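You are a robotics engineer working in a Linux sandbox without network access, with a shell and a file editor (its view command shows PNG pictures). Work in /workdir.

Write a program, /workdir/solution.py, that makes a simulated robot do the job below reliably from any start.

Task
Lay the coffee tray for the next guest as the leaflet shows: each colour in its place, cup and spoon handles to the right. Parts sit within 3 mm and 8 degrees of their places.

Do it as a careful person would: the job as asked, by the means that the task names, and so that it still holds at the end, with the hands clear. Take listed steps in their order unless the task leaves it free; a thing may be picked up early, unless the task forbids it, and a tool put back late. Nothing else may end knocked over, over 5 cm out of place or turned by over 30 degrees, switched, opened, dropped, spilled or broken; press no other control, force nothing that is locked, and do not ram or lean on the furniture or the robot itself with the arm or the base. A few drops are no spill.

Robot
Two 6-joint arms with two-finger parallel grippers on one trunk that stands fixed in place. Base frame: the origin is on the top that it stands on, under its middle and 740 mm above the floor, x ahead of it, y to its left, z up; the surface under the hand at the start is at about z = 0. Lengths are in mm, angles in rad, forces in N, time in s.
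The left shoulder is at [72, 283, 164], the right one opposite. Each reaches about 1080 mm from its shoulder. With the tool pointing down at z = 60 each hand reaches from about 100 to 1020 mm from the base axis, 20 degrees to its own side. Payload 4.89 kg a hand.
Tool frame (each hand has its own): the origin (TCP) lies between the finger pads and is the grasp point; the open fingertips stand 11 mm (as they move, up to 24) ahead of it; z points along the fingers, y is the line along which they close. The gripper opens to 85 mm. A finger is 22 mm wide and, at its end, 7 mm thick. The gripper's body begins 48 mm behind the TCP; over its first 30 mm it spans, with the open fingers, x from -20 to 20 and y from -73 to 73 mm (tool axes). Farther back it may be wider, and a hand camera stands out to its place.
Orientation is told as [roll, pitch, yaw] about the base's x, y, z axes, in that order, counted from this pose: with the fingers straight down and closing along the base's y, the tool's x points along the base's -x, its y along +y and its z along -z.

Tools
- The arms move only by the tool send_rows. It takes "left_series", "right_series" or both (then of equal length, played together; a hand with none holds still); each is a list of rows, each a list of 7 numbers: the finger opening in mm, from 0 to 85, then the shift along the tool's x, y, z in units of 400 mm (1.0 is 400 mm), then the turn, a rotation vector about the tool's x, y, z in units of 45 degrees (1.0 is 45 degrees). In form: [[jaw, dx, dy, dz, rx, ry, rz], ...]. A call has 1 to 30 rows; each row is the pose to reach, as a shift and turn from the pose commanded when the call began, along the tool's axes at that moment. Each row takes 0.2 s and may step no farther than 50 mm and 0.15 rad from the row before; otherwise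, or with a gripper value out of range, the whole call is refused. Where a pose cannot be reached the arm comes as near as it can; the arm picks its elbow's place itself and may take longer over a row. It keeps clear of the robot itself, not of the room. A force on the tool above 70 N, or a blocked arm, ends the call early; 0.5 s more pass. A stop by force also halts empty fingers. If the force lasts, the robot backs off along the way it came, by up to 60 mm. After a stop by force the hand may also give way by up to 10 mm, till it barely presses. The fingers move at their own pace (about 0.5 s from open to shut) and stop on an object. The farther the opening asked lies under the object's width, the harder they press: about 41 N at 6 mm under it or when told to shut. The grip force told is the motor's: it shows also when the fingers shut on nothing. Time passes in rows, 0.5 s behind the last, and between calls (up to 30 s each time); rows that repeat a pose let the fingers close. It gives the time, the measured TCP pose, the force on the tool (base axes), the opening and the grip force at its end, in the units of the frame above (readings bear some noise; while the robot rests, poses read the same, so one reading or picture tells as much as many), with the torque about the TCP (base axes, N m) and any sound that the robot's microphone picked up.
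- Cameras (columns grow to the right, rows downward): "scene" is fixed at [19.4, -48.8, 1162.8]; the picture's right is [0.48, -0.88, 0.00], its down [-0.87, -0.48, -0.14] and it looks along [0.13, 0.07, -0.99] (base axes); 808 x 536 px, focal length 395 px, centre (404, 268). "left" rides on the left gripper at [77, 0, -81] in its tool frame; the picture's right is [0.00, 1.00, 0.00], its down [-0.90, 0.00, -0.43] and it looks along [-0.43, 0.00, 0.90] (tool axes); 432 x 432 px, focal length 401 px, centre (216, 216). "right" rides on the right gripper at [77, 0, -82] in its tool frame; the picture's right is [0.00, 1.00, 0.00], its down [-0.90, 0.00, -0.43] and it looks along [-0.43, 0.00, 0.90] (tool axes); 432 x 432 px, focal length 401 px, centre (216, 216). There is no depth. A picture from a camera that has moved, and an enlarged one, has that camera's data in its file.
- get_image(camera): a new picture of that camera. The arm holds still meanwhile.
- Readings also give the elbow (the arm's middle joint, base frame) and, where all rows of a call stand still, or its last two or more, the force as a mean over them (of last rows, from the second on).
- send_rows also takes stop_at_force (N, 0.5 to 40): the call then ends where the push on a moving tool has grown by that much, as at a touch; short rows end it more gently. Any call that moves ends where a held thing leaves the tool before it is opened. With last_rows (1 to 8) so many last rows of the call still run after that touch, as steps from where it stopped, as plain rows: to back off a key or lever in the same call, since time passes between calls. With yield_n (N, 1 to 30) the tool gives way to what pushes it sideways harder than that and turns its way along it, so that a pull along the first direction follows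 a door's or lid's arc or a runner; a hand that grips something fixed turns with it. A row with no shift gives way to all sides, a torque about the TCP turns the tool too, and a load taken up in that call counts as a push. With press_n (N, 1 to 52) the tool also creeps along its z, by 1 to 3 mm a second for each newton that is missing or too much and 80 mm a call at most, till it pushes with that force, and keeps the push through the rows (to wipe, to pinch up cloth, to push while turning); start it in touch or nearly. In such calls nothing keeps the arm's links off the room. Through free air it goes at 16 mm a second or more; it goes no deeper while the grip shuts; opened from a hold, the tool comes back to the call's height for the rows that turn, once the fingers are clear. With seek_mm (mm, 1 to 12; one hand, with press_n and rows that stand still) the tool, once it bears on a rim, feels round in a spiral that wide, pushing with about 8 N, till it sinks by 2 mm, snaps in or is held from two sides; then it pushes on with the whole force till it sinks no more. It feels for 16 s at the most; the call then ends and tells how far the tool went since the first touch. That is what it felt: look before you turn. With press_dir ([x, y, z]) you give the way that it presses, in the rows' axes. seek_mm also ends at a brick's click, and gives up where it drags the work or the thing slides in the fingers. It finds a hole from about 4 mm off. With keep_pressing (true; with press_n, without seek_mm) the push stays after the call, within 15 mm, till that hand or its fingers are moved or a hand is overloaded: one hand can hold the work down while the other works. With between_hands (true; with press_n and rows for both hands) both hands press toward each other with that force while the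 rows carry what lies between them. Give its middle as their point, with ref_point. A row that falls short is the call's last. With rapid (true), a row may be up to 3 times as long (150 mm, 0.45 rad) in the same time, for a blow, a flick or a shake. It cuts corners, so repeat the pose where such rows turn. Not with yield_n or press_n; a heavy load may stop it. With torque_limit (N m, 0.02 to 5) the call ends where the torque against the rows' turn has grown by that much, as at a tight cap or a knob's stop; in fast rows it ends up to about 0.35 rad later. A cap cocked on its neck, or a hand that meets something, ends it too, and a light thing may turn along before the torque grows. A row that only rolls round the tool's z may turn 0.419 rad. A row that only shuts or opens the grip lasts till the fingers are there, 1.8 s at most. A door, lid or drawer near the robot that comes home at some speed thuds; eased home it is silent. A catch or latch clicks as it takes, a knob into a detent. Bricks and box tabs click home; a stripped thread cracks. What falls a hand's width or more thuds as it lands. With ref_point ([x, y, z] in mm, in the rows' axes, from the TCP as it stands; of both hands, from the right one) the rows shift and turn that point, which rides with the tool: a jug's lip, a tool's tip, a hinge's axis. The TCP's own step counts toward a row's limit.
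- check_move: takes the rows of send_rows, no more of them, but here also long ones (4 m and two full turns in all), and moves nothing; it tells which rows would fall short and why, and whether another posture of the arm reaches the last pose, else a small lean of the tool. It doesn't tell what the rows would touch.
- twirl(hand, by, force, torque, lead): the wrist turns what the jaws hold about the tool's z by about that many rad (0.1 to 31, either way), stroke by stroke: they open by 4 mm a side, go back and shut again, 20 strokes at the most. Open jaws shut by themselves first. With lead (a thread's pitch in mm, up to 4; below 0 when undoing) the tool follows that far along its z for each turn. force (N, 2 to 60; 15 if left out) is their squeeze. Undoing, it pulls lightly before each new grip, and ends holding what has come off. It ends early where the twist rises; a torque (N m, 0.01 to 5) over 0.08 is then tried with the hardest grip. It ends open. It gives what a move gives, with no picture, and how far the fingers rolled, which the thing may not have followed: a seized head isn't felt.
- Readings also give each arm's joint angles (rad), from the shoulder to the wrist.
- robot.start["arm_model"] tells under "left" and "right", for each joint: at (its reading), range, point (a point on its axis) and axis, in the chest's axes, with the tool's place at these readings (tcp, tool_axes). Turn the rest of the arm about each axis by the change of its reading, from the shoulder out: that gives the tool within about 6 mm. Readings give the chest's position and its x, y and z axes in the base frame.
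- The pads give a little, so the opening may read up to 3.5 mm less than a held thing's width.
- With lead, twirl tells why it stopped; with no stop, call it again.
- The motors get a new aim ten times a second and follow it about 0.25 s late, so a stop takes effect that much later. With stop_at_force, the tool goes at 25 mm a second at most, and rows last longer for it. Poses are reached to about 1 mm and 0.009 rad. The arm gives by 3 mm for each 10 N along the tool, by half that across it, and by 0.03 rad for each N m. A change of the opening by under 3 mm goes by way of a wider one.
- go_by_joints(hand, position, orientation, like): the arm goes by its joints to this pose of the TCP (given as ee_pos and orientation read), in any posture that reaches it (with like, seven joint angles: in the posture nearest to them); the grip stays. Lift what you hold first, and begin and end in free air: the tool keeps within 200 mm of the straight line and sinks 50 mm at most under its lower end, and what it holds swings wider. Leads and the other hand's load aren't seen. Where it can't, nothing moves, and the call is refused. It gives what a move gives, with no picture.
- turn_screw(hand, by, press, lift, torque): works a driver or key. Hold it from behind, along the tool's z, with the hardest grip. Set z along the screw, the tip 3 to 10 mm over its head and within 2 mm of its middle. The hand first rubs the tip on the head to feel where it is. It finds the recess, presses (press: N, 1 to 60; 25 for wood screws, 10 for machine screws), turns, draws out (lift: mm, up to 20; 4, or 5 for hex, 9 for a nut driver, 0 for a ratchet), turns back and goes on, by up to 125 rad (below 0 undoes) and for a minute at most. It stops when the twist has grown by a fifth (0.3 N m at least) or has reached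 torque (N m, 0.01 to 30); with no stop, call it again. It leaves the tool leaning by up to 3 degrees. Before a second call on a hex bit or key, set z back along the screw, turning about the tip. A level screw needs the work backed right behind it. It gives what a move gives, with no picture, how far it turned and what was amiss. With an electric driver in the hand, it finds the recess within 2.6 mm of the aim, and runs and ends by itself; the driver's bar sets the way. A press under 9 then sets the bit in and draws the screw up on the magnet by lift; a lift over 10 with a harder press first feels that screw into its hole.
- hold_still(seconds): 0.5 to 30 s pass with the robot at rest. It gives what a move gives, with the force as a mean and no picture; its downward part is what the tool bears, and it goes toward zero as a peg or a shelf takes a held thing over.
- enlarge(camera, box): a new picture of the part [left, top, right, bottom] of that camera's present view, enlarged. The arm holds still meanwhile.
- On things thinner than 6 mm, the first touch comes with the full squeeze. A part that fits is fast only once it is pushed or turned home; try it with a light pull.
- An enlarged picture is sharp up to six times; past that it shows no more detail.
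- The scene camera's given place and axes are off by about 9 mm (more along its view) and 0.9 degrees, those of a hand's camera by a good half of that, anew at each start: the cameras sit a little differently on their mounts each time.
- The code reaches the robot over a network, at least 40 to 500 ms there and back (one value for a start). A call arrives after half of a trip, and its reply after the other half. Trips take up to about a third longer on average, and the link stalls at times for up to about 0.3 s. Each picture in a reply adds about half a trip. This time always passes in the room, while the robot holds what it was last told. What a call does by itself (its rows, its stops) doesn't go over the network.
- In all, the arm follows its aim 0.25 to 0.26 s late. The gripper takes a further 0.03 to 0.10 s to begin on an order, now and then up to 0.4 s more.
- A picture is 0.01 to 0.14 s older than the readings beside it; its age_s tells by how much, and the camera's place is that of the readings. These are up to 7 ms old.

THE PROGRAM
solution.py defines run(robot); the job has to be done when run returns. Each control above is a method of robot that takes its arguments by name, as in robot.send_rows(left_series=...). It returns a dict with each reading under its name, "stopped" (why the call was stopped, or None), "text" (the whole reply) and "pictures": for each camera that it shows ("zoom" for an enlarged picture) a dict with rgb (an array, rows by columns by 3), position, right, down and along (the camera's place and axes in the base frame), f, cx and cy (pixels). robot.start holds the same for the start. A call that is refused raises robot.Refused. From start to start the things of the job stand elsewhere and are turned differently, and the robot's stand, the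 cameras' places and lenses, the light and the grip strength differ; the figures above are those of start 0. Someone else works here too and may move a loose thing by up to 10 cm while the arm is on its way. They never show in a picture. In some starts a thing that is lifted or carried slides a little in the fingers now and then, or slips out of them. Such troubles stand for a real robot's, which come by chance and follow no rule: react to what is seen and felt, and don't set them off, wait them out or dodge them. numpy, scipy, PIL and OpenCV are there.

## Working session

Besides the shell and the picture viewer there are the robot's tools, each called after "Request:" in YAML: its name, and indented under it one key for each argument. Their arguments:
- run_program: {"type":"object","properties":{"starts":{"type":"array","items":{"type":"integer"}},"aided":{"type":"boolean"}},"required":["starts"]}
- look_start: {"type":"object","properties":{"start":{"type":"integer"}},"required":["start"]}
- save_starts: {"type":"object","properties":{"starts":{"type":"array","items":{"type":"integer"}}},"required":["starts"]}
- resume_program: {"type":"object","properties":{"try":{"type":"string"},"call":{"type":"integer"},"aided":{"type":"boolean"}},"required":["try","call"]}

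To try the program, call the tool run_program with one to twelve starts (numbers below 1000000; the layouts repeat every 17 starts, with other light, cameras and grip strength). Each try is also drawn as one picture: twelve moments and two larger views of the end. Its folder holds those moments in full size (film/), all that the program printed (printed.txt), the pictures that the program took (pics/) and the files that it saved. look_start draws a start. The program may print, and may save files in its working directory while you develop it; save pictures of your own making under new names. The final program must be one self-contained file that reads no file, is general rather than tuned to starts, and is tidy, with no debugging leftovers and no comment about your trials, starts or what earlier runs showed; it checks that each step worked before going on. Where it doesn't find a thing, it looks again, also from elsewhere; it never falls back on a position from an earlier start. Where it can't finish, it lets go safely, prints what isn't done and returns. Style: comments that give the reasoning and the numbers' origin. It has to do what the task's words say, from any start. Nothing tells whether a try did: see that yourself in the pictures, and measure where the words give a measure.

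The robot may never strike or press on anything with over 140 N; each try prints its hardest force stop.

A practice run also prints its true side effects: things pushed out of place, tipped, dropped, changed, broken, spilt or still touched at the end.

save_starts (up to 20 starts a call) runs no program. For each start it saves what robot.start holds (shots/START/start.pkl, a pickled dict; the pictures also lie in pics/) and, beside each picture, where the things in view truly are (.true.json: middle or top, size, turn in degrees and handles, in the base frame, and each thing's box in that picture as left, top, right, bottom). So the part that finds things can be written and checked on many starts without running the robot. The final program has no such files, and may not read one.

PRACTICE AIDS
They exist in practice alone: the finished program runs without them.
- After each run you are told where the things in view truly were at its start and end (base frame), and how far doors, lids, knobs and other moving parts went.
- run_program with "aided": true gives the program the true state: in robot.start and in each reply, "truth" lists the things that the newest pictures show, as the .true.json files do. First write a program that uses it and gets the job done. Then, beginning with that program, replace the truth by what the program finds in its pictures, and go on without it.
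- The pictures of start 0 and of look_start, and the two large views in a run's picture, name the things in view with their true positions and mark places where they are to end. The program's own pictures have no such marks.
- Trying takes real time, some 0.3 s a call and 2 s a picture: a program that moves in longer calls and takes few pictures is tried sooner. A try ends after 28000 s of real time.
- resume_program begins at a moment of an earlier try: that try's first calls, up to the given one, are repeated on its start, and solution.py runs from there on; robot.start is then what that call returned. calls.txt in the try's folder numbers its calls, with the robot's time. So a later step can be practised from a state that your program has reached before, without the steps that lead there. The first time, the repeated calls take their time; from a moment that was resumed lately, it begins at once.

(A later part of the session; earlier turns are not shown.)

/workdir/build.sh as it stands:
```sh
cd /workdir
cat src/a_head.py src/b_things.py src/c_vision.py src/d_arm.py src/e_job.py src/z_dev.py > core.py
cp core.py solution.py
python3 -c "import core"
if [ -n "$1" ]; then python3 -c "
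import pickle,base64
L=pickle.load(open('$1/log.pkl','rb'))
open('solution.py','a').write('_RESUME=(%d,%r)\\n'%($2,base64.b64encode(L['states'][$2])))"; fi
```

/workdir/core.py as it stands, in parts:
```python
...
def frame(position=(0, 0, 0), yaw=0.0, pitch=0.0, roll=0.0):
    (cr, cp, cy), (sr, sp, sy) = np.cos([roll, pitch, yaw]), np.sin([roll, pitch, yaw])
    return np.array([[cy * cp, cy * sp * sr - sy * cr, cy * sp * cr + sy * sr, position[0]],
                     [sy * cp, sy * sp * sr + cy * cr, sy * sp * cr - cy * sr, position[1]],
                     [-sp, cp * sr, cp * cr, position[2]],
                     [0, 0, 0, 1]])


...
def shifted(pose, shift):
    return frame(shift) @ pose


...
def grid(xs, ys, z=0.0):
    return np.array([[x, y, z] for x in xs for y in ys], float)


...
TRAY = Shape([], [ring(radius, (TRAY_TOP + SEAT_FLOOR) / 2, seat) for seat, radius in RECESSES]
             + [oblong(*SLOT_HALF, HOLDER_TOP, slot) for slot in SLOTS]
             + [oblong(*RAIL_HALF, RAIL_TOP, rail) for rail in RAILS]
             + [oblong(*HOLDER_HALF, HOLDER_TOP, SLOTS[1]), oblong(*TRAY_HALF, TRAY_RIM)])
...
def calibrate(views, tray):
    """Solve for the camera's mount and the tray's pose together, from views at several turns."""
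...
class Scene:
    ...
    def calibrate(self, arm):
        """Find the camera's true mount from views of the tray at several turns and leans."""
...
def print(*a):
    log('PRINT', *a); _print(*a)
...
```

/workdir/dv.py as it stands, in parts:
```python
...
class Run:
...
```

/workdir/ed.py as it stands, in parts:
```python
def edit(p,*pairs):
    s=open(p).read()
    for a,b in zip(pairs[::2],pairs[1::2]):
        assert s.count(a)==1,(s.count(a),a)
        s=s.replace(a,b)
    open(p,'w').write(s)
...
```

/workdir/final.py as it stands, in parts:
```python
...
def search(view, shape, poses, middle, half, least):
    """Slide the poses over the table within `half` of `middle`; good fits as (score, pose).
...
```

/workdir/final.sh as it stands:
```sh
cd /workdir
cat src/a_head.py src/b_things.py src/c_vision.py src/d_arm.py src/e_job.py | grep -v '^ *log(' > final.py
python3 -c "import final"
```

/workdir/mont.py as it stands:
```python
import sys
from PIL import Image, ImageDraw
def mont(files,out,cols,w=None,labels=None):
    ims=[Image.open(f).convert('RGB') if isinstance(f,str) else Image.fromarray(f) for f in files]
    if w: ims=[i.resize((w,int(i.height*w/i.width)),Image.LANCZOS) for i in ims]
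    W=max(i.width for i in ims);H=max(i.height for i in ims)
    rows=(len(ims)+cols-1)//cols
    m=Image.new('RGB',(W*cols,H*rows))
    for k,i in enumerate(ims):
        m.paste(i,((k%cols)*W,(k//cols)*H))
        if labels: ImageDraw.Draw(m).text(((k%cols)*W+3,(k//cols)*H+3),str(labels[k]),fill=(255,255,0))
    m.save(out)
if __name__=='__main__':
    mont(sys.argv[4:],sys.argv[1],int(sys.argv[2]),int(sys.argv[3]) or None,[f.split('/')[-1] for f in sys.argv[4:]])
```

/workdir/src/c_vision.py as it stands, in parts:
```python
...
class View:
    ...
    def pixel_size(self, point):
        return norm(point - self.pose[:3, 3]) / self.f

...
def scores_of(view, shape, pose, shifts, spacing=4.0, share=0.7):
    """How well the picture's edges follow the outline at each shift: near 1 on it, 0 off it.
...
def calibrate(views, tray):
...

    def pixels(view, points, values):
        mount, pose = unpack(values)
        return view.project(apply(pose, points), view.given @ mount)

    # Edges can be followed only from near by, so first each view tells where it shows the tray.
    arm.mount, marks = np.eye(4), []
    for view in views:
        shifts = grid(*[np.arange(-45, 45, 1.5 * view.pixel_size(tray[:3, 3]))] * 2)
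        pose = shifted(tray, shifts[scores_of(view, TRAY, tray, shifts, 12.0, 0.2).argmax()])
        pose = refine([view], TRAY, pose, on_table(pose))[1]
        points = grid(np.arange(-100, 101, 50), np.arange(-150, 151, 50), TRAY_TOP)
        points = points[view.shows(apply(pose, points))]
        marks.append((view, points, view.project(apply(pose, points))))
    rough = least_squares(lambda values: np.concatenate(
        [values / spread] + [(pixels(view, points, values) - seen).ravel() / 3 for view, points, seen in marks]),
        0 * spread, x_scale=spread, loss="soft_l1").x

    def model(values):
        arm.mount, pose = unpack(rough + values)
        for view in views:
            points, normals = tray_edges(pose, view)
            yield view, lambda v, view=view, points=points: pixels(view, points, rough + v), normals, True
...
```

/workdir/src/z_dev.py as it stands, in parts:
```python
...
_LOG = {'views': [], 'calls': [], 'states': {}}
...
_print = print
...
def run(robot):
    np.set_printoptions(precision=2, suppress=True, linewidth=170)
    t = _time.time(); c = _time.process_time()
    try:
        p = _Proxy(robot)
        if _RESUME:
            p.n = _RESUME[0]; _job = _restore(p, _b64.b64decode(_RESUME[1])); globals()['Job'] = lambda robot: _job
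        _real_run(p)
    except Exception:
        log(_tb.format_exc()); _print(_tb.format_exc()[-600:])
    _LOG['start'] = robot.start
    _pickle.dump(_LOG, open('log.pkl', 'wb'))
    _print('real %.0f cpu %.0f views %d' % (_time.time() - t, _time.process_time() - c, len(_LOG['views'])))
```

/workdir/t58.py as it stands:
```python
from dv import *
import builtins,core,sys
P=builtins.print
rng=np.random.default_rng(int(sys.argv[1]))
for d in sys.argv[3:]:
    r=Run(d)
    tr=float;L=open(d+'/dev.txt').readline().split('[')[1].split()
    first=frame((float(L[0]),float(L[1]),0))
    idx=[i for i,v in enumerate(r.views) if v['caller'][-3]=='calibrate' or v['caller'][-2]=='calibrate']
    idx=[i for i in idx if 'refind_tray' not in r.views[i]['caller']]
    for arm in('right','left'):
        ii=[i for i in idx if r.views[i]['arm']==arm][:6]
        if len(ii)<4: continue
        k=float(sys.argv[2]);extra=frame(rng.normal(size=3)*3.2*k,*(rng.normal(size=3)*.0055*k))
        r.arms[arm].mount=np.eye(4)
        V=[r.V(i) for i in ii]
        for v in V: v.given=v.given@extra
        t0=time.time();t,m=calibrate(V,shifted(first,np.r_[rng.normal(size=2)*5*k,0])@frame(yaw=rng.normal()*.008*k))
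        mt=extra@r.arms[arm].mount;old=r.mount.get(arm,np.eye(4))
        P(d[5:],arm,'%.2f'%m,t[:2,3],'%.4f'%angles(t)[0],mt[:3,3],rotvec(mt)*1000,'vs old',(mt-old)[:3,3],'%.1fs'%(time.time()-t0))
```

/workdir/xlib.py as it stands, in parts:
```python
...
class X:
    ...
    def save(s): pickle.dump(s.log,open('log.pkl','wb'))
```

```bash
cd /workdir && cat src/e_job.py | tail -n +621; cat /sys/fs/cgroup/memory.max /sys/fs/cgroup/memory.events /sys/fs/cgroup/memory.peak 2>/dev/null; dmesg 2>/dev/null | tail -20; free -m
```

```text
        arm, kind = self.arm, place.sort.kind
        # The seats leave a millimetre of play, and the arm may be off by as much.
        seeks, tray_checked = [3, 3, 6], False
        arm.glide(above(arm.aim, kind.depth + HOVER), 10)
        for _ in range(6):
            spin = kind.spins[self.carry_to(hold, self.goal(place) @ kind.spins, kind.depth + HOVER)]
            view = arm.look()
            if self.check_hold(view, hold) > 6:
                continue
            if self.tray_in(view, 0.5) is not None or tray_checked:
                pose = self.goal(place) @ spin @ inv(hold.pose)
                if self.lower(pose, kind.depth, seeks.pop(0)):
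                    if kind is SPOON:
                        self.touch_up(pose)
                    return pose @ hold.pose
                arm.glide(above(pose, kind.depth + HOVER), 10)
                arm.barred.append(pose)
                if not seeks:
                    break
            # The tray is loose; someone, or the feeling for the seat, may have shifted it.
            self.refind_tray()
            tray_checked = True
        raise Mishap("it would not go into its seat")

    def lower(self, pose, depth, seek):
        """Lower the held part through the seat's edge, `depth` over pose; True if it got in."""
        arm = self.arm
        if arm.feel(above(pose, depth + 8), 5):
            return False
        arm.glide(above(pose, depth + 3), 8)
        log("  over", (arm.pose - pose)[:3, 3], (arm.aim - pose)[:3, 3])
        touched = arm.feel(above(pose, -3), 1.5)
        log("  down", touched, (arm.pose - pose)[:3, 3])
        # From this height down the seat guides the part, and it settles when let go.
        inside = pose[2, 3] + max(0.6 * depth, depth - 5)
        if touched and arm.pose[2, 3] > inside:
            arm.send([arm.aim] * 3, press_n=5, seek_mm=seek, press_dir=(-arm.aim[2, :3]).tolist())
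            log("  seek", (arm.pose - pose)[:3, 3])
        return arm.pose[2, 3] < inside

    def touch_up(self, pose):
        """Nothing centres a spoon in its lane, so it is set down anew until the arm hits the spot."""
        arm = self.arm
        for _ in range(4):
            if norm((arm.pose - pose)[:2, 3]) < 1:
                return
            arm.glide(above(pose, arm.pose[2, 3] - pose[2, 3] + 2.5))
            arm.feel(above(pose, -3), 1.5)
            log("  again", (arm.pose - pose)[:3, 3])

    def set_down(self, hold):
        """Put the held part on a free spot near the tray, upright if the grip allows."""
        arm, kind = self.arm, hold.thing.sort.kind
        spots = self.cells(40)
        solids = [solid for group in self.room.solids.values() for solid in group]
        feet = [(other.base * (1, 1, 0), other.base, 180) for other in self.arms]
        room = np.minimum(gaps(spots, solids, MAST + feet) - kind.radius, 60)
        ranks = np.argsort(norm(spots - self.tray[:3, 3], axis=1) + 0.3 * norm(spots - arm.pose[:3, 3], axis=1) - 10 * room)
        rests = [(40 * tilt_of(poses[0]), frame(yaw=yaw) @ poses[0] @ spin)
                 for poses in resting_poses(kind, 1.0, 0.0) for yaw in np.arange(12) * np.pi / 6
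                 for spin in (kind.spins[:1] if upright(poses[0]) else kind.spins)]
        for spot in spots[ranks[room[ranks] > 20][:9:3]]:
            with suppress(Mishap):
                goals = shifted(np.array([pose for _, pose in rests]), spot)
                # Fingertips that reach under the part come down on the table first.
                goals[:, 2, 3] += [max(0, 1 - tip_height(goal @ inv(hold.pose), hold.grip)) for goal in goals]
                self.carry_to(hold, goals, HOVER, np.array([cost for cost, _ in rests]))
                break
        # Even with no way to a free spot, the part is lowered until it rests rather than dropped.
        arm.feel(above(arm.aim, -3 - apply(arm.aim, arm.load[:, :3])[:, 2].min()), 1.5)
        log("  set down", arm.pose[:3, 3], round(np.degrees(tilt_of(arm.pose @ hold.pose))))

    def let_go(self, grip):
        arm = self.arm
        arm.load = NO_LOAD
        arm.set_fingers(grip.opening)
        arm.glide(above(arm.aim, 60), 15)

    def sits(self, view, place):
        """Whether a view shows the part properly in its place."""
        kind, goal = place.sort.kind, self.goal(place)
        score, pose = locate(view, kind, goal, 10)
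        seen = self.judge(view, self.white(view), kind, score, pose)
        log("  laid", place.name, view.index, round(score, 2), round(seen.quality, 2), (pose - goal)[:2, 3], round(np.degrees(angles(inv(goal) @ pose)[0]), 1), err(kind, pose))
        # An empty seat or the open pot has much the outline of a part, but not its colour.
        good = score > 0.4 and seen.quality > 0.25 and seen.sort is place.sort and self.in_place(place, pose)
        if good:
            self.put(place.thing, pose)
        return good

    def inspect(self, place):
        """Look whether the part is properly in its place, and return the view that shows it so."""
        kind = place.sort.kind
        # Only a slanting view shows whether a packet is all the way down.
        for lean in (0.45, 0.15) if kind is PACKET else (0.15, 0.4):
            view = self.look_at(self.arm, apply(self.goal(place), kind.middle), 220, lean)
            if view is None:
                continue
            tray = self.tray_in(view, 1.5)
            if tray is None:
                self.refind_tray()
            elif (shift := distance(tray, self.arm.tray)) > 0.8:
                # One view is hardly better than a millimetre, so a small shift is half believed.
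                self.move_tray(between(self.arm.tray, tray, 0.5 if shift < 1.5 else 1))
            if self.sits(view, place):
                return view
        thing, place.thing = place.thing, None
        self.look_for(thing, thing.pose[:3, 3], fallen=True)
        raise Mishap("it does not sit in its place")

    def attempt(self, place):
        """One try at laying a part. Whatever happens, the hand is empty and raised after it."""
        thing, hold = self.find(place.sort), None
        if self.in_place(place, thing.pose):
            self.loose.remove(thing)
            place.thing = thing
            return
        self.failures.append((thing.sort, thing.pose[:2, 3]))
        grip, pose = self.reach_for(thing, place)
        try:
            hold = self.grasp(thing, grip, self.close_in(thing, grip, pose))
            self.failures.pop()
            self.put(thing, self.insert(place, hold))
        except TROUBLES:
            log("MISHAP!", _sys.exc_info()[1])
            self.arm.barred.append(pose)
            if hold and self.holds(grip):
                with suppress(Mishap):
                    self.set_down(hold)
            spot = (self.arm.pose @ hold.pose if hold else thing.pose)[:3, 3]
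            self.let_go(grip)
            self.look_for(thing, spot, fallen=bool(hold))
            raise
        place.thing = thing
        self.let_go(grip)
        self.inspect(place)

    def lay(self, place):
        if place.sort.kind is LID and not self.place_of(POT).thing:
            place.trouble = "the sugar pot is not in its place"
            return
        for _ in range(6):
            try:
                return self.attempt(place)
            except TROUBLES as mishap:
                log("MISHAP", mishap)
                place.trouble = str(mishap)
                if isinstance(mishap, NotFound):
                    return

    def review(self):
        """Check all that is laid once more, as later work or someone else may have upset it."""
        view = None
        for place in self.places:
            # The lid hides the pot, and stands for both.
            if place.thing and place.sort.kind is not POT and not (view and self.sits(view, place)):
                try:
                    view = self.inspect(place)
                except TROUBLES as mishap:
                    log("MISHAP", mishap)
                    place.trouble = str(mishap)

    def prepare(self):
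        """Find out all that is not known yet."""
        if self.tray is None:
            self.find_tray()
        for arm in sorted(self.arms, key=lambda arm: arm is not self.arm):
            if arm.tray is None:
                self.calibrate(arm)
            if arm.tray is not None and not self.places:
                self.read_leaflet(arm)
        if all(arm.tray is None for arm in self.arms):
            raise Mishap("neither camera could be calibrated on the tray")
        if not self.places:
            raise Mishap("the leaflet was not found")
        # A part that has not been seen is also an obstacle that the arms do not know of.
        for far in (480, 380):
            self.survey([place.sort for place in self.places], far)

    def lay_all(self):
        done = -1
        for _ in range(4):
            self.searched.clear()
            for place in self.places:
                if not place.thing:
                    log("==", place.name)
                    log(checkpoint(self))
                    self.lay(place)
            log("== review")
            log(checkpoint(self))
            self.review()
            before, done = done, sum(bool(place.thing) for place in self.places)
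            if done in (before, len(self.places)):
                return


def run(robot):
    job = Job(robot)
    for _ in range(2):
        try:
            job.prepare()
            job.lay_all()
            break
        except TROUBLES as mishap:
            print("Interrupted: %s." % mishap)
    for arm in job.arms:
        with suppress(Mishap):
            job.park(arm)
    undone = [place for place in job.places if not place.thing]
    for place in undone:
        print("Not done: %s (%s)." % (place.name, place.trouble))
    if not undone:
        print("The tray is laid." if job.places else "Not done: nothing is laid.")
               total        used        free      shared  buff/cache   available
Mem:            3987         249        3838          13          47        3737
Swap:              0           0           0
```

```bash
cd /workdir && cat > t61.py <<'EOF'
from dv import *
import resource,sys,tracemalloc
d=sys.argv[1]
r=Run(d)
print('rss after load',resource.getrusage(0).ru_maxrss//1024)
L=open(d+'/dev.txt').readline().split('[')[1].split()
first=frame((float(L[0]),float(L[1]),0))
idx=[i for i,v in enumerate(r.views) if v['caller'][-3]=='calibrate' or v['caller'][-2]=='calibrate']
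ii=[i for i in idx if r.views[i]['arm']=='right'][:6]
V=[r.V(i) for i in ii]
tracemalloc.start()
t0=time.time();t,m=calibrate(V,first)
print(m,time.time()-t0,tracemalloc.get_traced_memory()[1]/1e6,'MB')
EOF
python3 t61.py runs/026_start113; python3 -c "
import resource
import numpy,cv2,scipy.ndimage,scipy.optimize
from scipy.spatial.transform import Rotation
print(resource.getrusage(0).ru_maxrss//1024)"; ls -la runs/026_start113; cat runs/026_start113/printed.txt
```

```text
   0.0 PRINT rss after load 149
rss after load 149
   0.0 PRINT 0.9249201277955271 28.59758710861206 589.675558 MB
0.9249201277955271 28.59758710861206 589.675558 MB
90
total 50392
drwxr-xr-x  4 agent agent     4096 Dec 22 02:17 .
drwxr-xr-x 66 agent agent     4096 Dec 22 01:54 ..
-rw-r--r--  1 agent agent     8673 Jan  1  1970 calls.txt
-rw-r--r--  1 agent agent    12359 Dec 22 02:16 dev.txt
drwxr-xr-x  2 agent agent     4096 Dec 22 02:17 film
-rw-r--r--  1 agent agent  1625854 Jan  1  1970 film.png
-rw-r--r--  1 agent agent 49811508 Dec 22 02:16 log.pkl
drwxr-xr-x  2 agent agent     4096 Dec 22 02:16 pics
-rw-r--r--  1 agent agent       45 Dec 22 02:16 printed.txt
-rw-r--r--  1 agent agent   106611 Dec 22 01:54 solution.py
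The tray is laid.
real 1322 cpu 152 views 82
```

```bash
cd /workdir && python3 - <<'EOF'
from ed import *
edit('src/c_vision.py','''        shifts = grid(*[np.arange(-45, 45, 1.5 * view.pixel_size(tray[:3, 3]))] * 2)
        pose = shifted(tray, shifts[scores_of(view, TRAY, tray, shifts, 12.0, 0.2).argmax()])
''','''        shifts = grid(*[np.arange(-45, 45, 1.5 * view.pixel_size(tray[:3, 3]))] * 2)
        # In batches, to keep the arrays small.
        sparse = np.concatenate([scores_of(view, TRAY, tray, batch, 30.0, 0.2)
                                 for batch in np.array_split(shifts, 12)])
        shifts = shifts[np.argsort(-sparse)[:200]]
        pose = shifted(tray, shifts[scores_of(view, TRAY, tray, shifts, 10.0, 0.2).argmax()])
''')
edit('src/z_dev.py',"""_print('real %.0f cpu %.0f views %d' % (_time.time() - t, _time.process_time() - c, len(_LOG['views'])))""",
"""import resource as _res
    _print('real %.0f cpu %.0f views %d rss %d' % (_time.time() - t, _time.process_time() - c, len(_LOG['views']), _res.getrusage(0).ru_maxrss // 1024))""")
EOF
sh build.sh; python3 t61.py runs/026_start113; (python3 t58.py 1 1.5 runs/025_start105 runs/025_start101 runs/025_start102 runs/025_start103 runs/025_start104 runs/025_start106 runs/025_start107 runs/025_start108 runs/025_start109 > o1.txt &  python3 t58.py 2 1.5 runs/025_start110 runs/025_start111 runs/025_start112 runs/026_start113 runs/026_start115 runs/026_start119 runs/026_start121 runs/026_start122 runs/026_start128 runs/026_start105 > o2.txt; wait); cat o1.txt o2.txt
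```

```text
   0.0 PRINT rss after load 149
rss after load 149
   0.0 PRINT 0.9249201277955271 6.428498029708862 49.799906 MB
0.9249201277955271 6.428498029708862 49.799906 MB
025_start105 right 0.88 [356.54  40.17] -0.0009 [ -1.72 -10.92   0.21] [6.52 0.04 1.65] vs old [ -1.72 -10.92   0.21] 5.3s
025_start105 left 0.90 [356.19  39.88] -0.0002 [-6.43  4.49  2.74] [ -6.71  -3.95 -13.13] vs old [-6.43  4.49  2.74] 5.7s
025_start101 right 0.92 [356.9  -10.61] -0.0006 [2.28 3.08 8.96] [1.63 0.86 5.53] vs old [-0.01 -0.    0.  ] 5.4s
025_start101 left 0.81 [356.53 -10.44] -0.0001 [ 1.75 -4.5  -4.17] [ 3.57 -2.   -5.86] vs old [ 0.   -0.01  0.  ] 5.2s
025_start102 right 0.91 [305.95  90.36] 0.0004 [-0.73  0.96 -7.3 ] [ 1.9  -9.43 -0.4 ] vs old [0.01 0.   0.  ] 5.1s
025_start102 left 0.89 [305.66  90.02] 0.0009 [-3.46 -5.34  4.31] [-1.88  0.07  0.22] vs old [ 0.  0. -0.] 4.7s
025_start103 right 0.92 [305.85  -9.56] 0.0003 [-0.3   2.08  4.58] [ 4.48 -0.09  6.43] vs old [-0.  0.  0.] 5.0s
025_start103 left 0.92 [305.89  -9.76] 0.0007 [-0.86  0.53 -2.3 ] [ 3.69 -2.87  3.25] vs old [-0. -0. -0.] 5.5s
025_start104 right 0.93 [356.1  40.1] 0.0009 [ 2.98  1.22 -2.47] [1.98 3.65 2.83] vs old [-0. -0.  0.] 5.2s
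025_start104 left 0.92 [355.75  39.86] 0.0013 [5.2  2.58 3.82] [ 2.07 -2.83  3.86] vs old [ 0.01 -0.    0.  ] 4.8s
025_start106 right 0.80 [355.42 -10.45] -0.0005 [-1.79  3.5  -9.68] [-9.29  0.75 -0.82] vs old [ 0.   -0.01  0.  ] 4.5s
025_start106 left 0.87 [355.7  -10.51] 0.0007 [-6.77  4.6  -4.68] [-4.79  5.13 -3.89] vs old [-0.01 -0.    0.  ] 4.9s
025_start107 right 0.92 [356.09  39.43] -0.0001 [-0.78  3.06 15.13] [ 1.31 -0.83 -3.04] vs old [-0.01  0.   -0.  ] 4.1s
025_start107 left 0.85 [356.19  39.83] 0.0001 [-4.23  0.89 -3.29] [ 0.93  3.14 -0.76] vs old [-0.01 -0.    0.  ] 4.4s
025_start108 right 0.92 [305.57  40.54] 0.0005 [2.85 6.59 1.24] [ 4.98  5.37 -2.95] vs old [0. 0. 0.] 4.2s
025_start108 left 0.89 [305.98  40.04] 0.0007 [-6.07 -0.54 -3.56] [-0.41  5.27  5.15] vs old [-0.01 -0.   -0.  ] 3.9s
025_start109 right 0.88 [356.77  40.28] -0.0008 [ 2.95 -0.01 -7.4 ] [ 2.99 -4.55 -4.79] vs old [ 0.01  0.   -0.  ] 4.1s
025_start109 left 0.91 [356.45  40.28] 0.0006 [-0.06 -2.94  0.81] [  3.51   6.13 -10.54] vs old [ 0. -0.  0.] 5.3s
025_start110 right 0.88 [355.21  89.97] -0.0007 [ 0.52 -7.43  7.82] [  4.14   8.05 -11.81] vs old [-0.  0. -0.] 5.6s
025_start110 left 0.92 [355.7   89.93] 0.0005 [-2.95 -5.46  6.88] [ -2.5   -0.83 -11.45] vs old [-0.  0. -0.] 5.5s
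025_start111 right 0.92 [ 306.09 -510.23] -0.0005 [-1.41  0.86  5.19] [-2.9   8.43 -2.61] vs old [ 0. -0.  0.] 5.3s
025_start112 right 0.93 [305.26  -9.64] -0.0015 [-1.31 -2.27  1.74] [-3.96  4.46 -5.33] vs old [-0.01  0.   -0.  ] 4.9s
025_start112 left 0.78 [305.6  -9.8] 0.0003 [-7.8   0.84  3.51] [-8.45  6.68  3.89] vs old [-0.02  0.    0.  ] 5.5s
026_start113 right 0.93 [356.64  40.38] 0.0005 [3.68 3.23 9.  ] [-1.58 -1.23 -3.78] vs old [-0.  0.  0.] 5.5s
026_start113 left 0.90 [356.38  40.31] 0.0005 [-2.65  2.17 -9.95] [-10.11   1.88  -4.26] vs old [ 0.06 -0.01 -0.01] 5.5s
026_start115 right 0.91 [356.72 -60.38] 0.0009 [ 3.52 -0.3   0.31] [ 1.61 -0.71 -9.78] vs old [ 0.01 -0.   -0.  ] 4.9s
026_start115 left 0.88 [356.61 -59.93] -0.0004 [ 2.94  3.53 -4.09] [0.32 3.27 3.98] vs old [0.01 0.01 0.  ] 5.3s
026_start119 right 0.94 [306.35  88.96] -0.0002 [-1.34  2.71 -2.31] [-7.27  3.91  0.79] vs old [-0.01 -0.01  0.  ] 4.7s
026_start119 left 0.90 [306.64  89.52] 0.0007 [ -6.08   2.92 -10.58] [ 0.22  4.08 -6.21] vs old [ 0.01  0.   -0.  ] 5.4s
026_start121 right 0.93 [355.96  39.92] -0.0006 [-2.06  0.57  4.85] [-3.42  4.78  6.31] vs old [ 0.  0. -0.] 4.6s
026_start121 left 0.90 [356.    39.35] 0.0006 [-0.44  2.88  9.22] [-7.45 -1.96  9.85] vs old [ 0.01 -0.    0.  ] 4.8s
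026_start122 right 0.90 [356.68  39.68] -0.0014 [-2.33  1.44  6.37] [-4.17 -7.41 -4.82] vs old [ 0.   -0.02  0.  ] 3.7s
026_start122 left 0.87 [356.06  39.85] -0.0009 [ -5.32   0.43 -18.58] [11.34 -1.02 -0.36] vs old [ 0.  0. -0.] 4.0s
026_start128 right 0.80 [ 305.59 -510.29] 0.0008 [-0.6   1.68 -5.09] [-10.63   0.75   0.24] vs old [ 0.   -0.01  0.  ] 3.7s
026_start105 right 0.88 [356.49  40.25] 0.0002 [ -2.39 -11.14   0.19] [5.52 2.52 0.88] vs old [ 0.01  0.   -0.  ] 4.7s
026_start105 left 0.91 [356.19  39.75] 0.0000 [-6.64  4.7   2.65] [ -6.3   -3.19 -13.59] vs old [-0.  0. -0.] 3.9s
```

```bash
cd /workdir && python3 sm.py 12 runs/026_start105 runs/026_start113 runs/026_start115 runs/026_start119 runs/026_start121 runs/026_start122 runs/026_start128 | cut -c1-190
```

```text
##### runs/026_start105 setup 169.8 end 972.5 seeks 6 refused 0
cap3| 410.0 MISHAP! stopped in row 5 (right hand): the held thing left the tool
cap3| 416.0 seen 43 capsule 0.82 [ 233.72 -224.87]
cap3| 416.0 lead 43 0.82 [ 233.72 -224.87 14.3 ] 0
cap3| 439.6 examined 44 45 0.86 [ 233.7 -224.69 0. ] [-1. -0. 0.]
mil2| 586.9 close 55 0.0 0.0 [ 491.18 -406.18 0. ] [0. 0.] -90.0
mil2| 586.9 MISHAP! it is not where it was seen
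mil2| 593.5 seen 56 milk pot 0.97 [ 506.09 -346.83]
spo1| 876.8 held 75 0.89 [-2.47 0.31 9.43] [-0. -0. -0.] 8.0
spo1| 880.7 held 76 0.88 [ 1.23 -0.1 -4.46] [ 0. -0. 0.] 8.0
##### runs/026_start113 setup 143.1 end 737.2 seeks 3 refused 0
cap1| 273.8 laid capsule 1 40 0.96 0.89 [-0.02 -1.95] -0.0
cap2| 323.2 seek [-0.94 -2.63 4.38]
sugt| 516.0 TRAY MOVED [-1.36 3.16] -0.09
##### runs/026_start115 setup 178.5 end 774.2 seeks 2 refused 0

##### runs/026_start119 setup 171.6 end 828.3 seeks 1 refused 0
mil1| 467.4 close 45 0.0 0.0 [ 171.92 -253.93 0. ] [0. 0.] -90.0
mil1| 467.4 MISHAP! it is not where it was seen
mil1| 473.3 seen 46 milk pot 0.91 [ 108.38 -291.42]
##### runs/026_start121 setup 188.6 end 960.0 seeks 4 refused 6
sugt| 682.4 TRAY MOVED [-1.87 0.45] -0.3
cup1| 735.6 close 66 0.0 0.0 [362.5 293. 0. ] [0. 0.] -86.1
cup1| 735.6 MISHAP! it is not where it was seen
cup1| 742.3 seen 67 cup 0.67 [453.54 329.79]
##### runs/026_start122 setup 144.8 end 769.5 seeks 4 refused 0

##### runs/026_start128 setup 107.2 end 732.2 seeks 2 refused 0
tea2| 155.5 MISHAP! stopped in row 18 (right hand): the held thing left the tool
tea2| 160.4 lead 30 0.53 [ 385.46 -628.97 37. ] 90
tea2| 192.3 examined 31 32 0.7 [ 384.82 -608.24 19. ] [-90. -0. 0.]
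cap4| 372.4 held 49 0.48 [-0.03 -0.44 -0.02] [-0. 0. -0.] 27.9
cap4| 400.7 TRAY MOVED [-0.55 2.3 ] -0.1
cup1| 543.5 close 64 0.0 0.0 [ 273.73 -106.58 0. ] [0. 0.] -100.3
cup1| 543.5 MISHAP! it is not where it was seen
cup1| 548.5 seen 65 cup 0.69 [239.45 -45.66]
```

```bash
cd /workdir && grep -n -A32 "== spoon 1" runs/026_start105/dev.txt | cut -c1-200; sh final.sh; wc final.py; awk 'length>110{print FILENAME": "FNR": "length}' final.py
```

```text
225: 855.0 == spoon 1
226- 855.0    checkpoint 365
227- 859.1 plan left True 4.2 [-90.  15.   0.]
228- 862.5   close 74 0.85 0.81 [257.81 311.91  13.  ] [ 0.22 -0.03] -89.4 
229- 867.7   grip 8.0 [-0.09  0.15 -0.24]
230- 876.8      in hand 0.89 [ 0.3  0.1 -9.7] -0.0 | 0.78 [ 0.4  0.1 -9.8] 0.6 |
231- 876.8   held 75 0.89 [-2.47  0.31  9.43] [-0. -0. -0.] 8.0 
232- 880.7      in hand 0.88 [-0.1  0.   4.6] -0.0 | 0.91 [-0.1  0.9 -0.1] 8.5 |
233- 880.7   held 76 0.88 [ 1.23 -0.1  -4.46] [ 0. -0.  0.] 8.0 
234- 880.7   tray 0.92 [-0.09  0.18] -0.05
235- 885.5   over [-1.31  0.71  9.38] [-0.51  0.28  8.9 ]
236- 887.4   down True [-2.51  0.01  3.48]
237- 893.4    call 383 send_rows STOPPED stopped in row 3 (left hand): it sank and bears again, or is held from two sides; the commanded pose is now the measured one
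238- 893.4    call 383 SAYS ['the left tool went since the first touch: [2.7, 0.9, -5.9]']
239- 893.4   seek [ 0.39  1.01 -2.92]
240- 896.0   again [ 0.29 -0.39 -3.02]
241- 901.7   tray 0.98 [-0.36  0.22] -0.05
242- 901.7   laid spoon 1 77 0.96 0.81 [-0.07  0.  ] 0.1 
243- 901.7 == spoon 2
244- 901.7    checkpoint 390
245- 906.8 plan left True 3.6 [-90.  -0.   0.]
246- 910.1   close 78 0.8 0.76 [293.7  311.76  13.  ] [ 0.4  -0.18] -89.9 
247- 915.4   grip 8.0 [ 0.84 -1.22 -0.32]
248- 924.3      in hand 0.81 [-0.2  0.   0.1] -0.0 | 0.87 [-0.1  1.2  0.1] 3.5 |
249- 924.3   held 79 0.81 [ 0.   -0.21 -0.09] [ 0. -0. -0.] 8.0 
250- 924.3   tray 0.97 [-0.08  0.19] -0.04
251- 928.9   over [0.07 0.76 7.59] [0.03 0.3  8.2 ]
252- 931.4   down True [-0.73 -0.24 -0.61]
253- 937.7   tray 0.99 [-0.51  0.33] -0.03
254- 937.7   laid spoon 2 80 0.96 0.83 [-0.61 -0.  ] -0.2 
255- 937.7 == review
256- 937.7    checkpoint 409
257- 941.9   tray 0.99 [-0.19 -0.19] -0.08
 1997 12314 98812 final.py
final.py: 196: 111
final.py: 644: 112
final.py: 741: 114
final.py: 742: 118
final.py: 776: 113
final.py: 1132: 115
final.py: 1502: 118
final.py: 1541: 112
final.py: 1851: 124
```

```bash
cd /workdir && awk 'length>105{print FNR": "$0}' final.py; python3 - <<'EOF'
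import ast,collections,re
src=open('final.py').read();t=ast.parse(src)
names=collections.Counter();attrs=collections.Counter()
for n in ast.walk(t):
    if isinstance(n,ast.Name) and isinstance(n.ctx,ast.Load): names[n.id]+=1
    if isinstance(n,ast.Attribute) and isinstance(n.ctx,ast.Load): attrs[n.attr]+=1
for n in t.body:
    if isinstance(n,(ast.FunctionDef,ast.ClassDef)) and not names[n.name]: print('unused',n.name)
    if isinstance(n,ast.Assign):
        for m in ast.walk(n):
            if isinstance(m,ast.Name) and isinstance(m.ctx,ast.Store) and not names[m.id]: print('unused const',m.id)
    if isinstance(n,(ast.Import,ast.ImportFrom)):
        for a in n.names:
            if not names[a.asname or a.name]: print('unused import',a.name)
    if isinstance(n,ast.ClassDef):
        for f in n.body:
            if isinstance(f,ast.FunctionDef) and not attrs[f.name] and not f.name.startswith('__'): print('unused method',f.name)
for n in ast.walk(t):
    if isinstance(n,ast.Attribute) and isinstance(n.ctx,ast.Store) and not attrs[n.attr]: print('attr never read',n.attr)
    if isinstance(n,ast.FunctionDef):
        st={m.id for m in ast.walk(n) if isinstance(m,ast.Name) and isinstance(m.ctx,ast.Store)}|{a.arg for a in n.args.args}
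        ld={m.id for m in ast.walk(n) if isinstance(m,ast.Name) and isinstance(m.ctx,ast.Load)}
        for x in st-ld-{'_','self'}: print('unused local',n.name,x)
        for m in ast.walk(n):
            if isinstance(m,ast.ExceptHandler) and m.name and m.name not in ld: print('unused exc',n.name,m.name)
import builtins
defined={m.id for m in ast.walk(t) if isinstance(m,ast.Name) and isinstance(m.ctx,ast.Store)}|{m.name for m in ast.walk(t) if isinstance(m,(ast.FunctionDef,ast.ClassDef,ast.ExceptHandler))}|{m.arg for m in ast.walk(t) if isinstance(m,ast.arg)}|{a.asname or a.name for m in ast.walk(t) if isinstance(m,(ast.Import,ast.ImportFrom)) for a in m.names}|set(dir(builtins))
print('undefined',set(names)-defined)
print([l for l in src.split('\n') if re.search(r'trial|start \d|\brun \d|earlier|debug|truth|open\(',l)])
EOF
```

```text
196: def grips(width, lowest, depth, yaws=(0,), x=0.0, cost=0.0, leans=(0, 8, 15, 22, 30, 37, 45, 60, 70), play=14):
242:         self.spins = np.array([frame(yaw=yaw) for yaw in np.arange(24 if self.round else 1) * np.pi / 12])
255:                  for grip in grips(56, 36, (past - 11 * np.cos(np.radians(lean))) / np.sin(np.radians(lean)),
596:         return refine([view], kind.shape, pose, on_table(pose, not (kind.round and upright(pose))), (3, 2))
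644:             for level in {0.0, TRAY_TOP, HOLDER_TOP} | ({kind.waiting, kind.floor} if upright(pose) else set()):
672:     """Whether the pot's mouth shows its white inside; its foot and lid have half as much red as green."""
711:     slid = refine([view], kind.shape, best_slide(pose, [0])[1], (pads, (0.3, 0.3, 1, 0, 0, 0)), (3, 2), 0.4)
716:     turned = refine([view], kind.shape, best_of(options)[1], (pads, (0.7, 0.3, 0.7, 0, 0.03, 0)), (3, 2), 0.4)
741:     dark = Shape([block(*TRAY_HALF, 0, TRAY_RIM - 0.5)], [oblong(*SLOT_HALF, HOLDER_TOP, slot) for slot in SLOTS])
742:     light = Shape([], [oblong(*HOLDER_HALF, HOLDER_TOP, SLOTS[1])] + [oblong(2.7, 2.8, PEG_TOP, peg) for peg in PEGS])
776:         [values / spread] + [(pixels(view, points, values) - seen).ravel() / 3 for view, points, seen in marks]),
783:             yield view, lambda v, view=view, points=points: pixels(view, points, rough + v), normals, True
1084:                 near = gaps(np.vstack([apply(pose, BERTH[:, :3]), places[3], hand]), [], arm.rods(places))
1132:                 [(front, y, 0)], [(front, side, 0), (front, y, 0)], [(x, side, 0)], [(-35, side, 0), (-35, y, 0)])]
1168:             return self.clearance(arm, poses, opening), norm(poses[:, None, :3, 3] - ends[:, :3], axis=-1)
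1310:                     self.room.solids["wall"] = [prism(block(100, 3000, 0, 3000, (AREA_X[1] + 100, 0)), tray)]
1329:             for along, turn, lean, far in ((-70, 0, 0.15, 380), (70, -0.9, 0.6, 330), (0, -1.9, 0.45, 240),
1330:                                            (-90, 0, 0.45, 230), (100, 0.2, 0.3, 260), (0, 1.7, 0.5, 330)):
1332:                 poses = [arm.viewpoint(target, far + more, facing + turn * less * arm.outward, lean + tilt)
1456:         tints = [tint(view.colour(apply(pose, points)), white) * ((0.7, 0.7, 0.4) if kind is SPOON else 1)
1502:                 thing, *others = [self.judge(zoom, white, each.sort.kind, *locate(zoom, each.sort.kind, each.pose, 6))
1521:         leads = [thing for thing in leads if thing.sort is sort and self.credible(view, thing, on_tray=True)]
1541:         side = self.look_from(arm, [arm.viewpoint(spot, 220, arm.yaw + way * turn, lean) for lean in (0.6, 0.45)
1542:                                     for turn in (1.2, 0.8, 1.6, 2.2, 0.4, 0) for way in (1, -1)], spot[None])
1736:         if score < 0.45 or seen.sort is not thing.sort or kind is CUP and distance(found, thing.pose) > 4:
1851:         ranks = np.argsort(norm(spots - self.tray[:3, 3], axis=1) + 0.3 * norm(spots - arm.pose[:3, 3], axis=1) - 10 * room)
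1859:                 goals[:, 2, 3] += [max(0, 1 - tip_height(goal @ inv(hold.pose), hold.grip)) for goal in goals]
1877:         good = score > 0.4 and seen.quality > 0.25 and seen.sort is place.sort and self.in_place(place, pose)
unused const _
unused const _
unused local read_leaflet score
undefined set()
[]
```

```bash
cd /workdir && grep -h " leaflet " runs/02[3-6]_*/dev.txt | awk '{print $3,$4}' | sort | tr '\n' ';'; cat ed.py
```

```text
0.89 0.52;0.93 0.97;0.94 0.97;0.95 0.97;0.95 0.97;0.95 0.97;0.95 0.97;0.96 0.96;0.96 0.96;0.96 0.96;0.96 0.96;0.96 0.96;0.96 0.97;0.96 0.97;0.96 0.97;0.96 0.97;0.96 0.98;0.97 0.97;0.97 0.97;0.97 0.97;0.97 0.97;0.97 0.97;0.97 0.97;0.97 0.97;0.97 0.98;0.97 0.98;0.97 0.98;0.97 0.98;0.98 0.97;0.98 0.97;0.98 0.97;def edit(p,*pairs):
    s=open(p).read()
    for a,b in zip(pairs[::2],pairs[1::2]):
        assert s.count(a)==1,(s.count(a),a)
        s=s.replace(a,b)
    open(p,'w').write(s)
def cut(p,a,b,new):
    s=open(p).read();i=s.index(a);j=s.index(b,i) if b else len(s)
    open(p,'w').write(s[:i]+new+s[j:])
```

```bash
cd /workdir && grep -l "leaflet 0.89 0.52" runs/02[3-6]_*/dev.txt; f=$(grep -l "leaflet 0.89 0.52" runs/02[3-6]_*/dev.txt); head -14 $f | cut -c1-150; d=$(dirname $f); python3 - "$d" <<'EOF'
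from dv import *
import sys
r=Run(sys.argv[1])
ii=r.idx('read_leaflet');print(ii)
import cv2
ims=[cv2.resize(r.V(i).rgb.astype(np.uint8),(600,600)) for i in ii]
from PIL import Image
Image.fromarray(np.hstack(ims)).save('v/leaf_low.png')
EOF
```

```text
runs/025_start105/dev.txt
  12.1 tray 0.8 [371.23  40.79   0.  ]
  45.0 right 6 0.1 [364.62  47.06   0.  ] 0.0026 [ 0.27 -1.15  2.86] [  4.72 -11.17  -3.46]
  48.3 refind tray 0.7999431990350291
  48.3 TRAY MOVED [-3.2  -8.81] 0.06
  82.5 right 6 0.11 [361.95  36.3    0.  ] -0.0103 [ 5.63 10.87 -0.03] [ 51.16 -23.    -5.44]
  85.9 refind tray 0.7812288866906593
  85.9 TRAY MOVED [0.23 0.34] -0.03
  96.3 leaflet 0.89 0.52 [646.03  42.07   0.  ]
  96.3 tea packet [ 0.31 -1.26 -0.1 ]
  96.3 tea packet [-0.61 -0.64 -0.51]
  96.3 tea packet [ 1.17 -0.02 -0.55]
  96.3 capsule [ 0.39  0.56 -0.59]
  96.3 capsule [-0.34  0.45 -0.43]
  96.3 capsule [ 0.69 -0.62 -0.4 ]
   0.0 PRINT [15, 16]
[15, 16]
```

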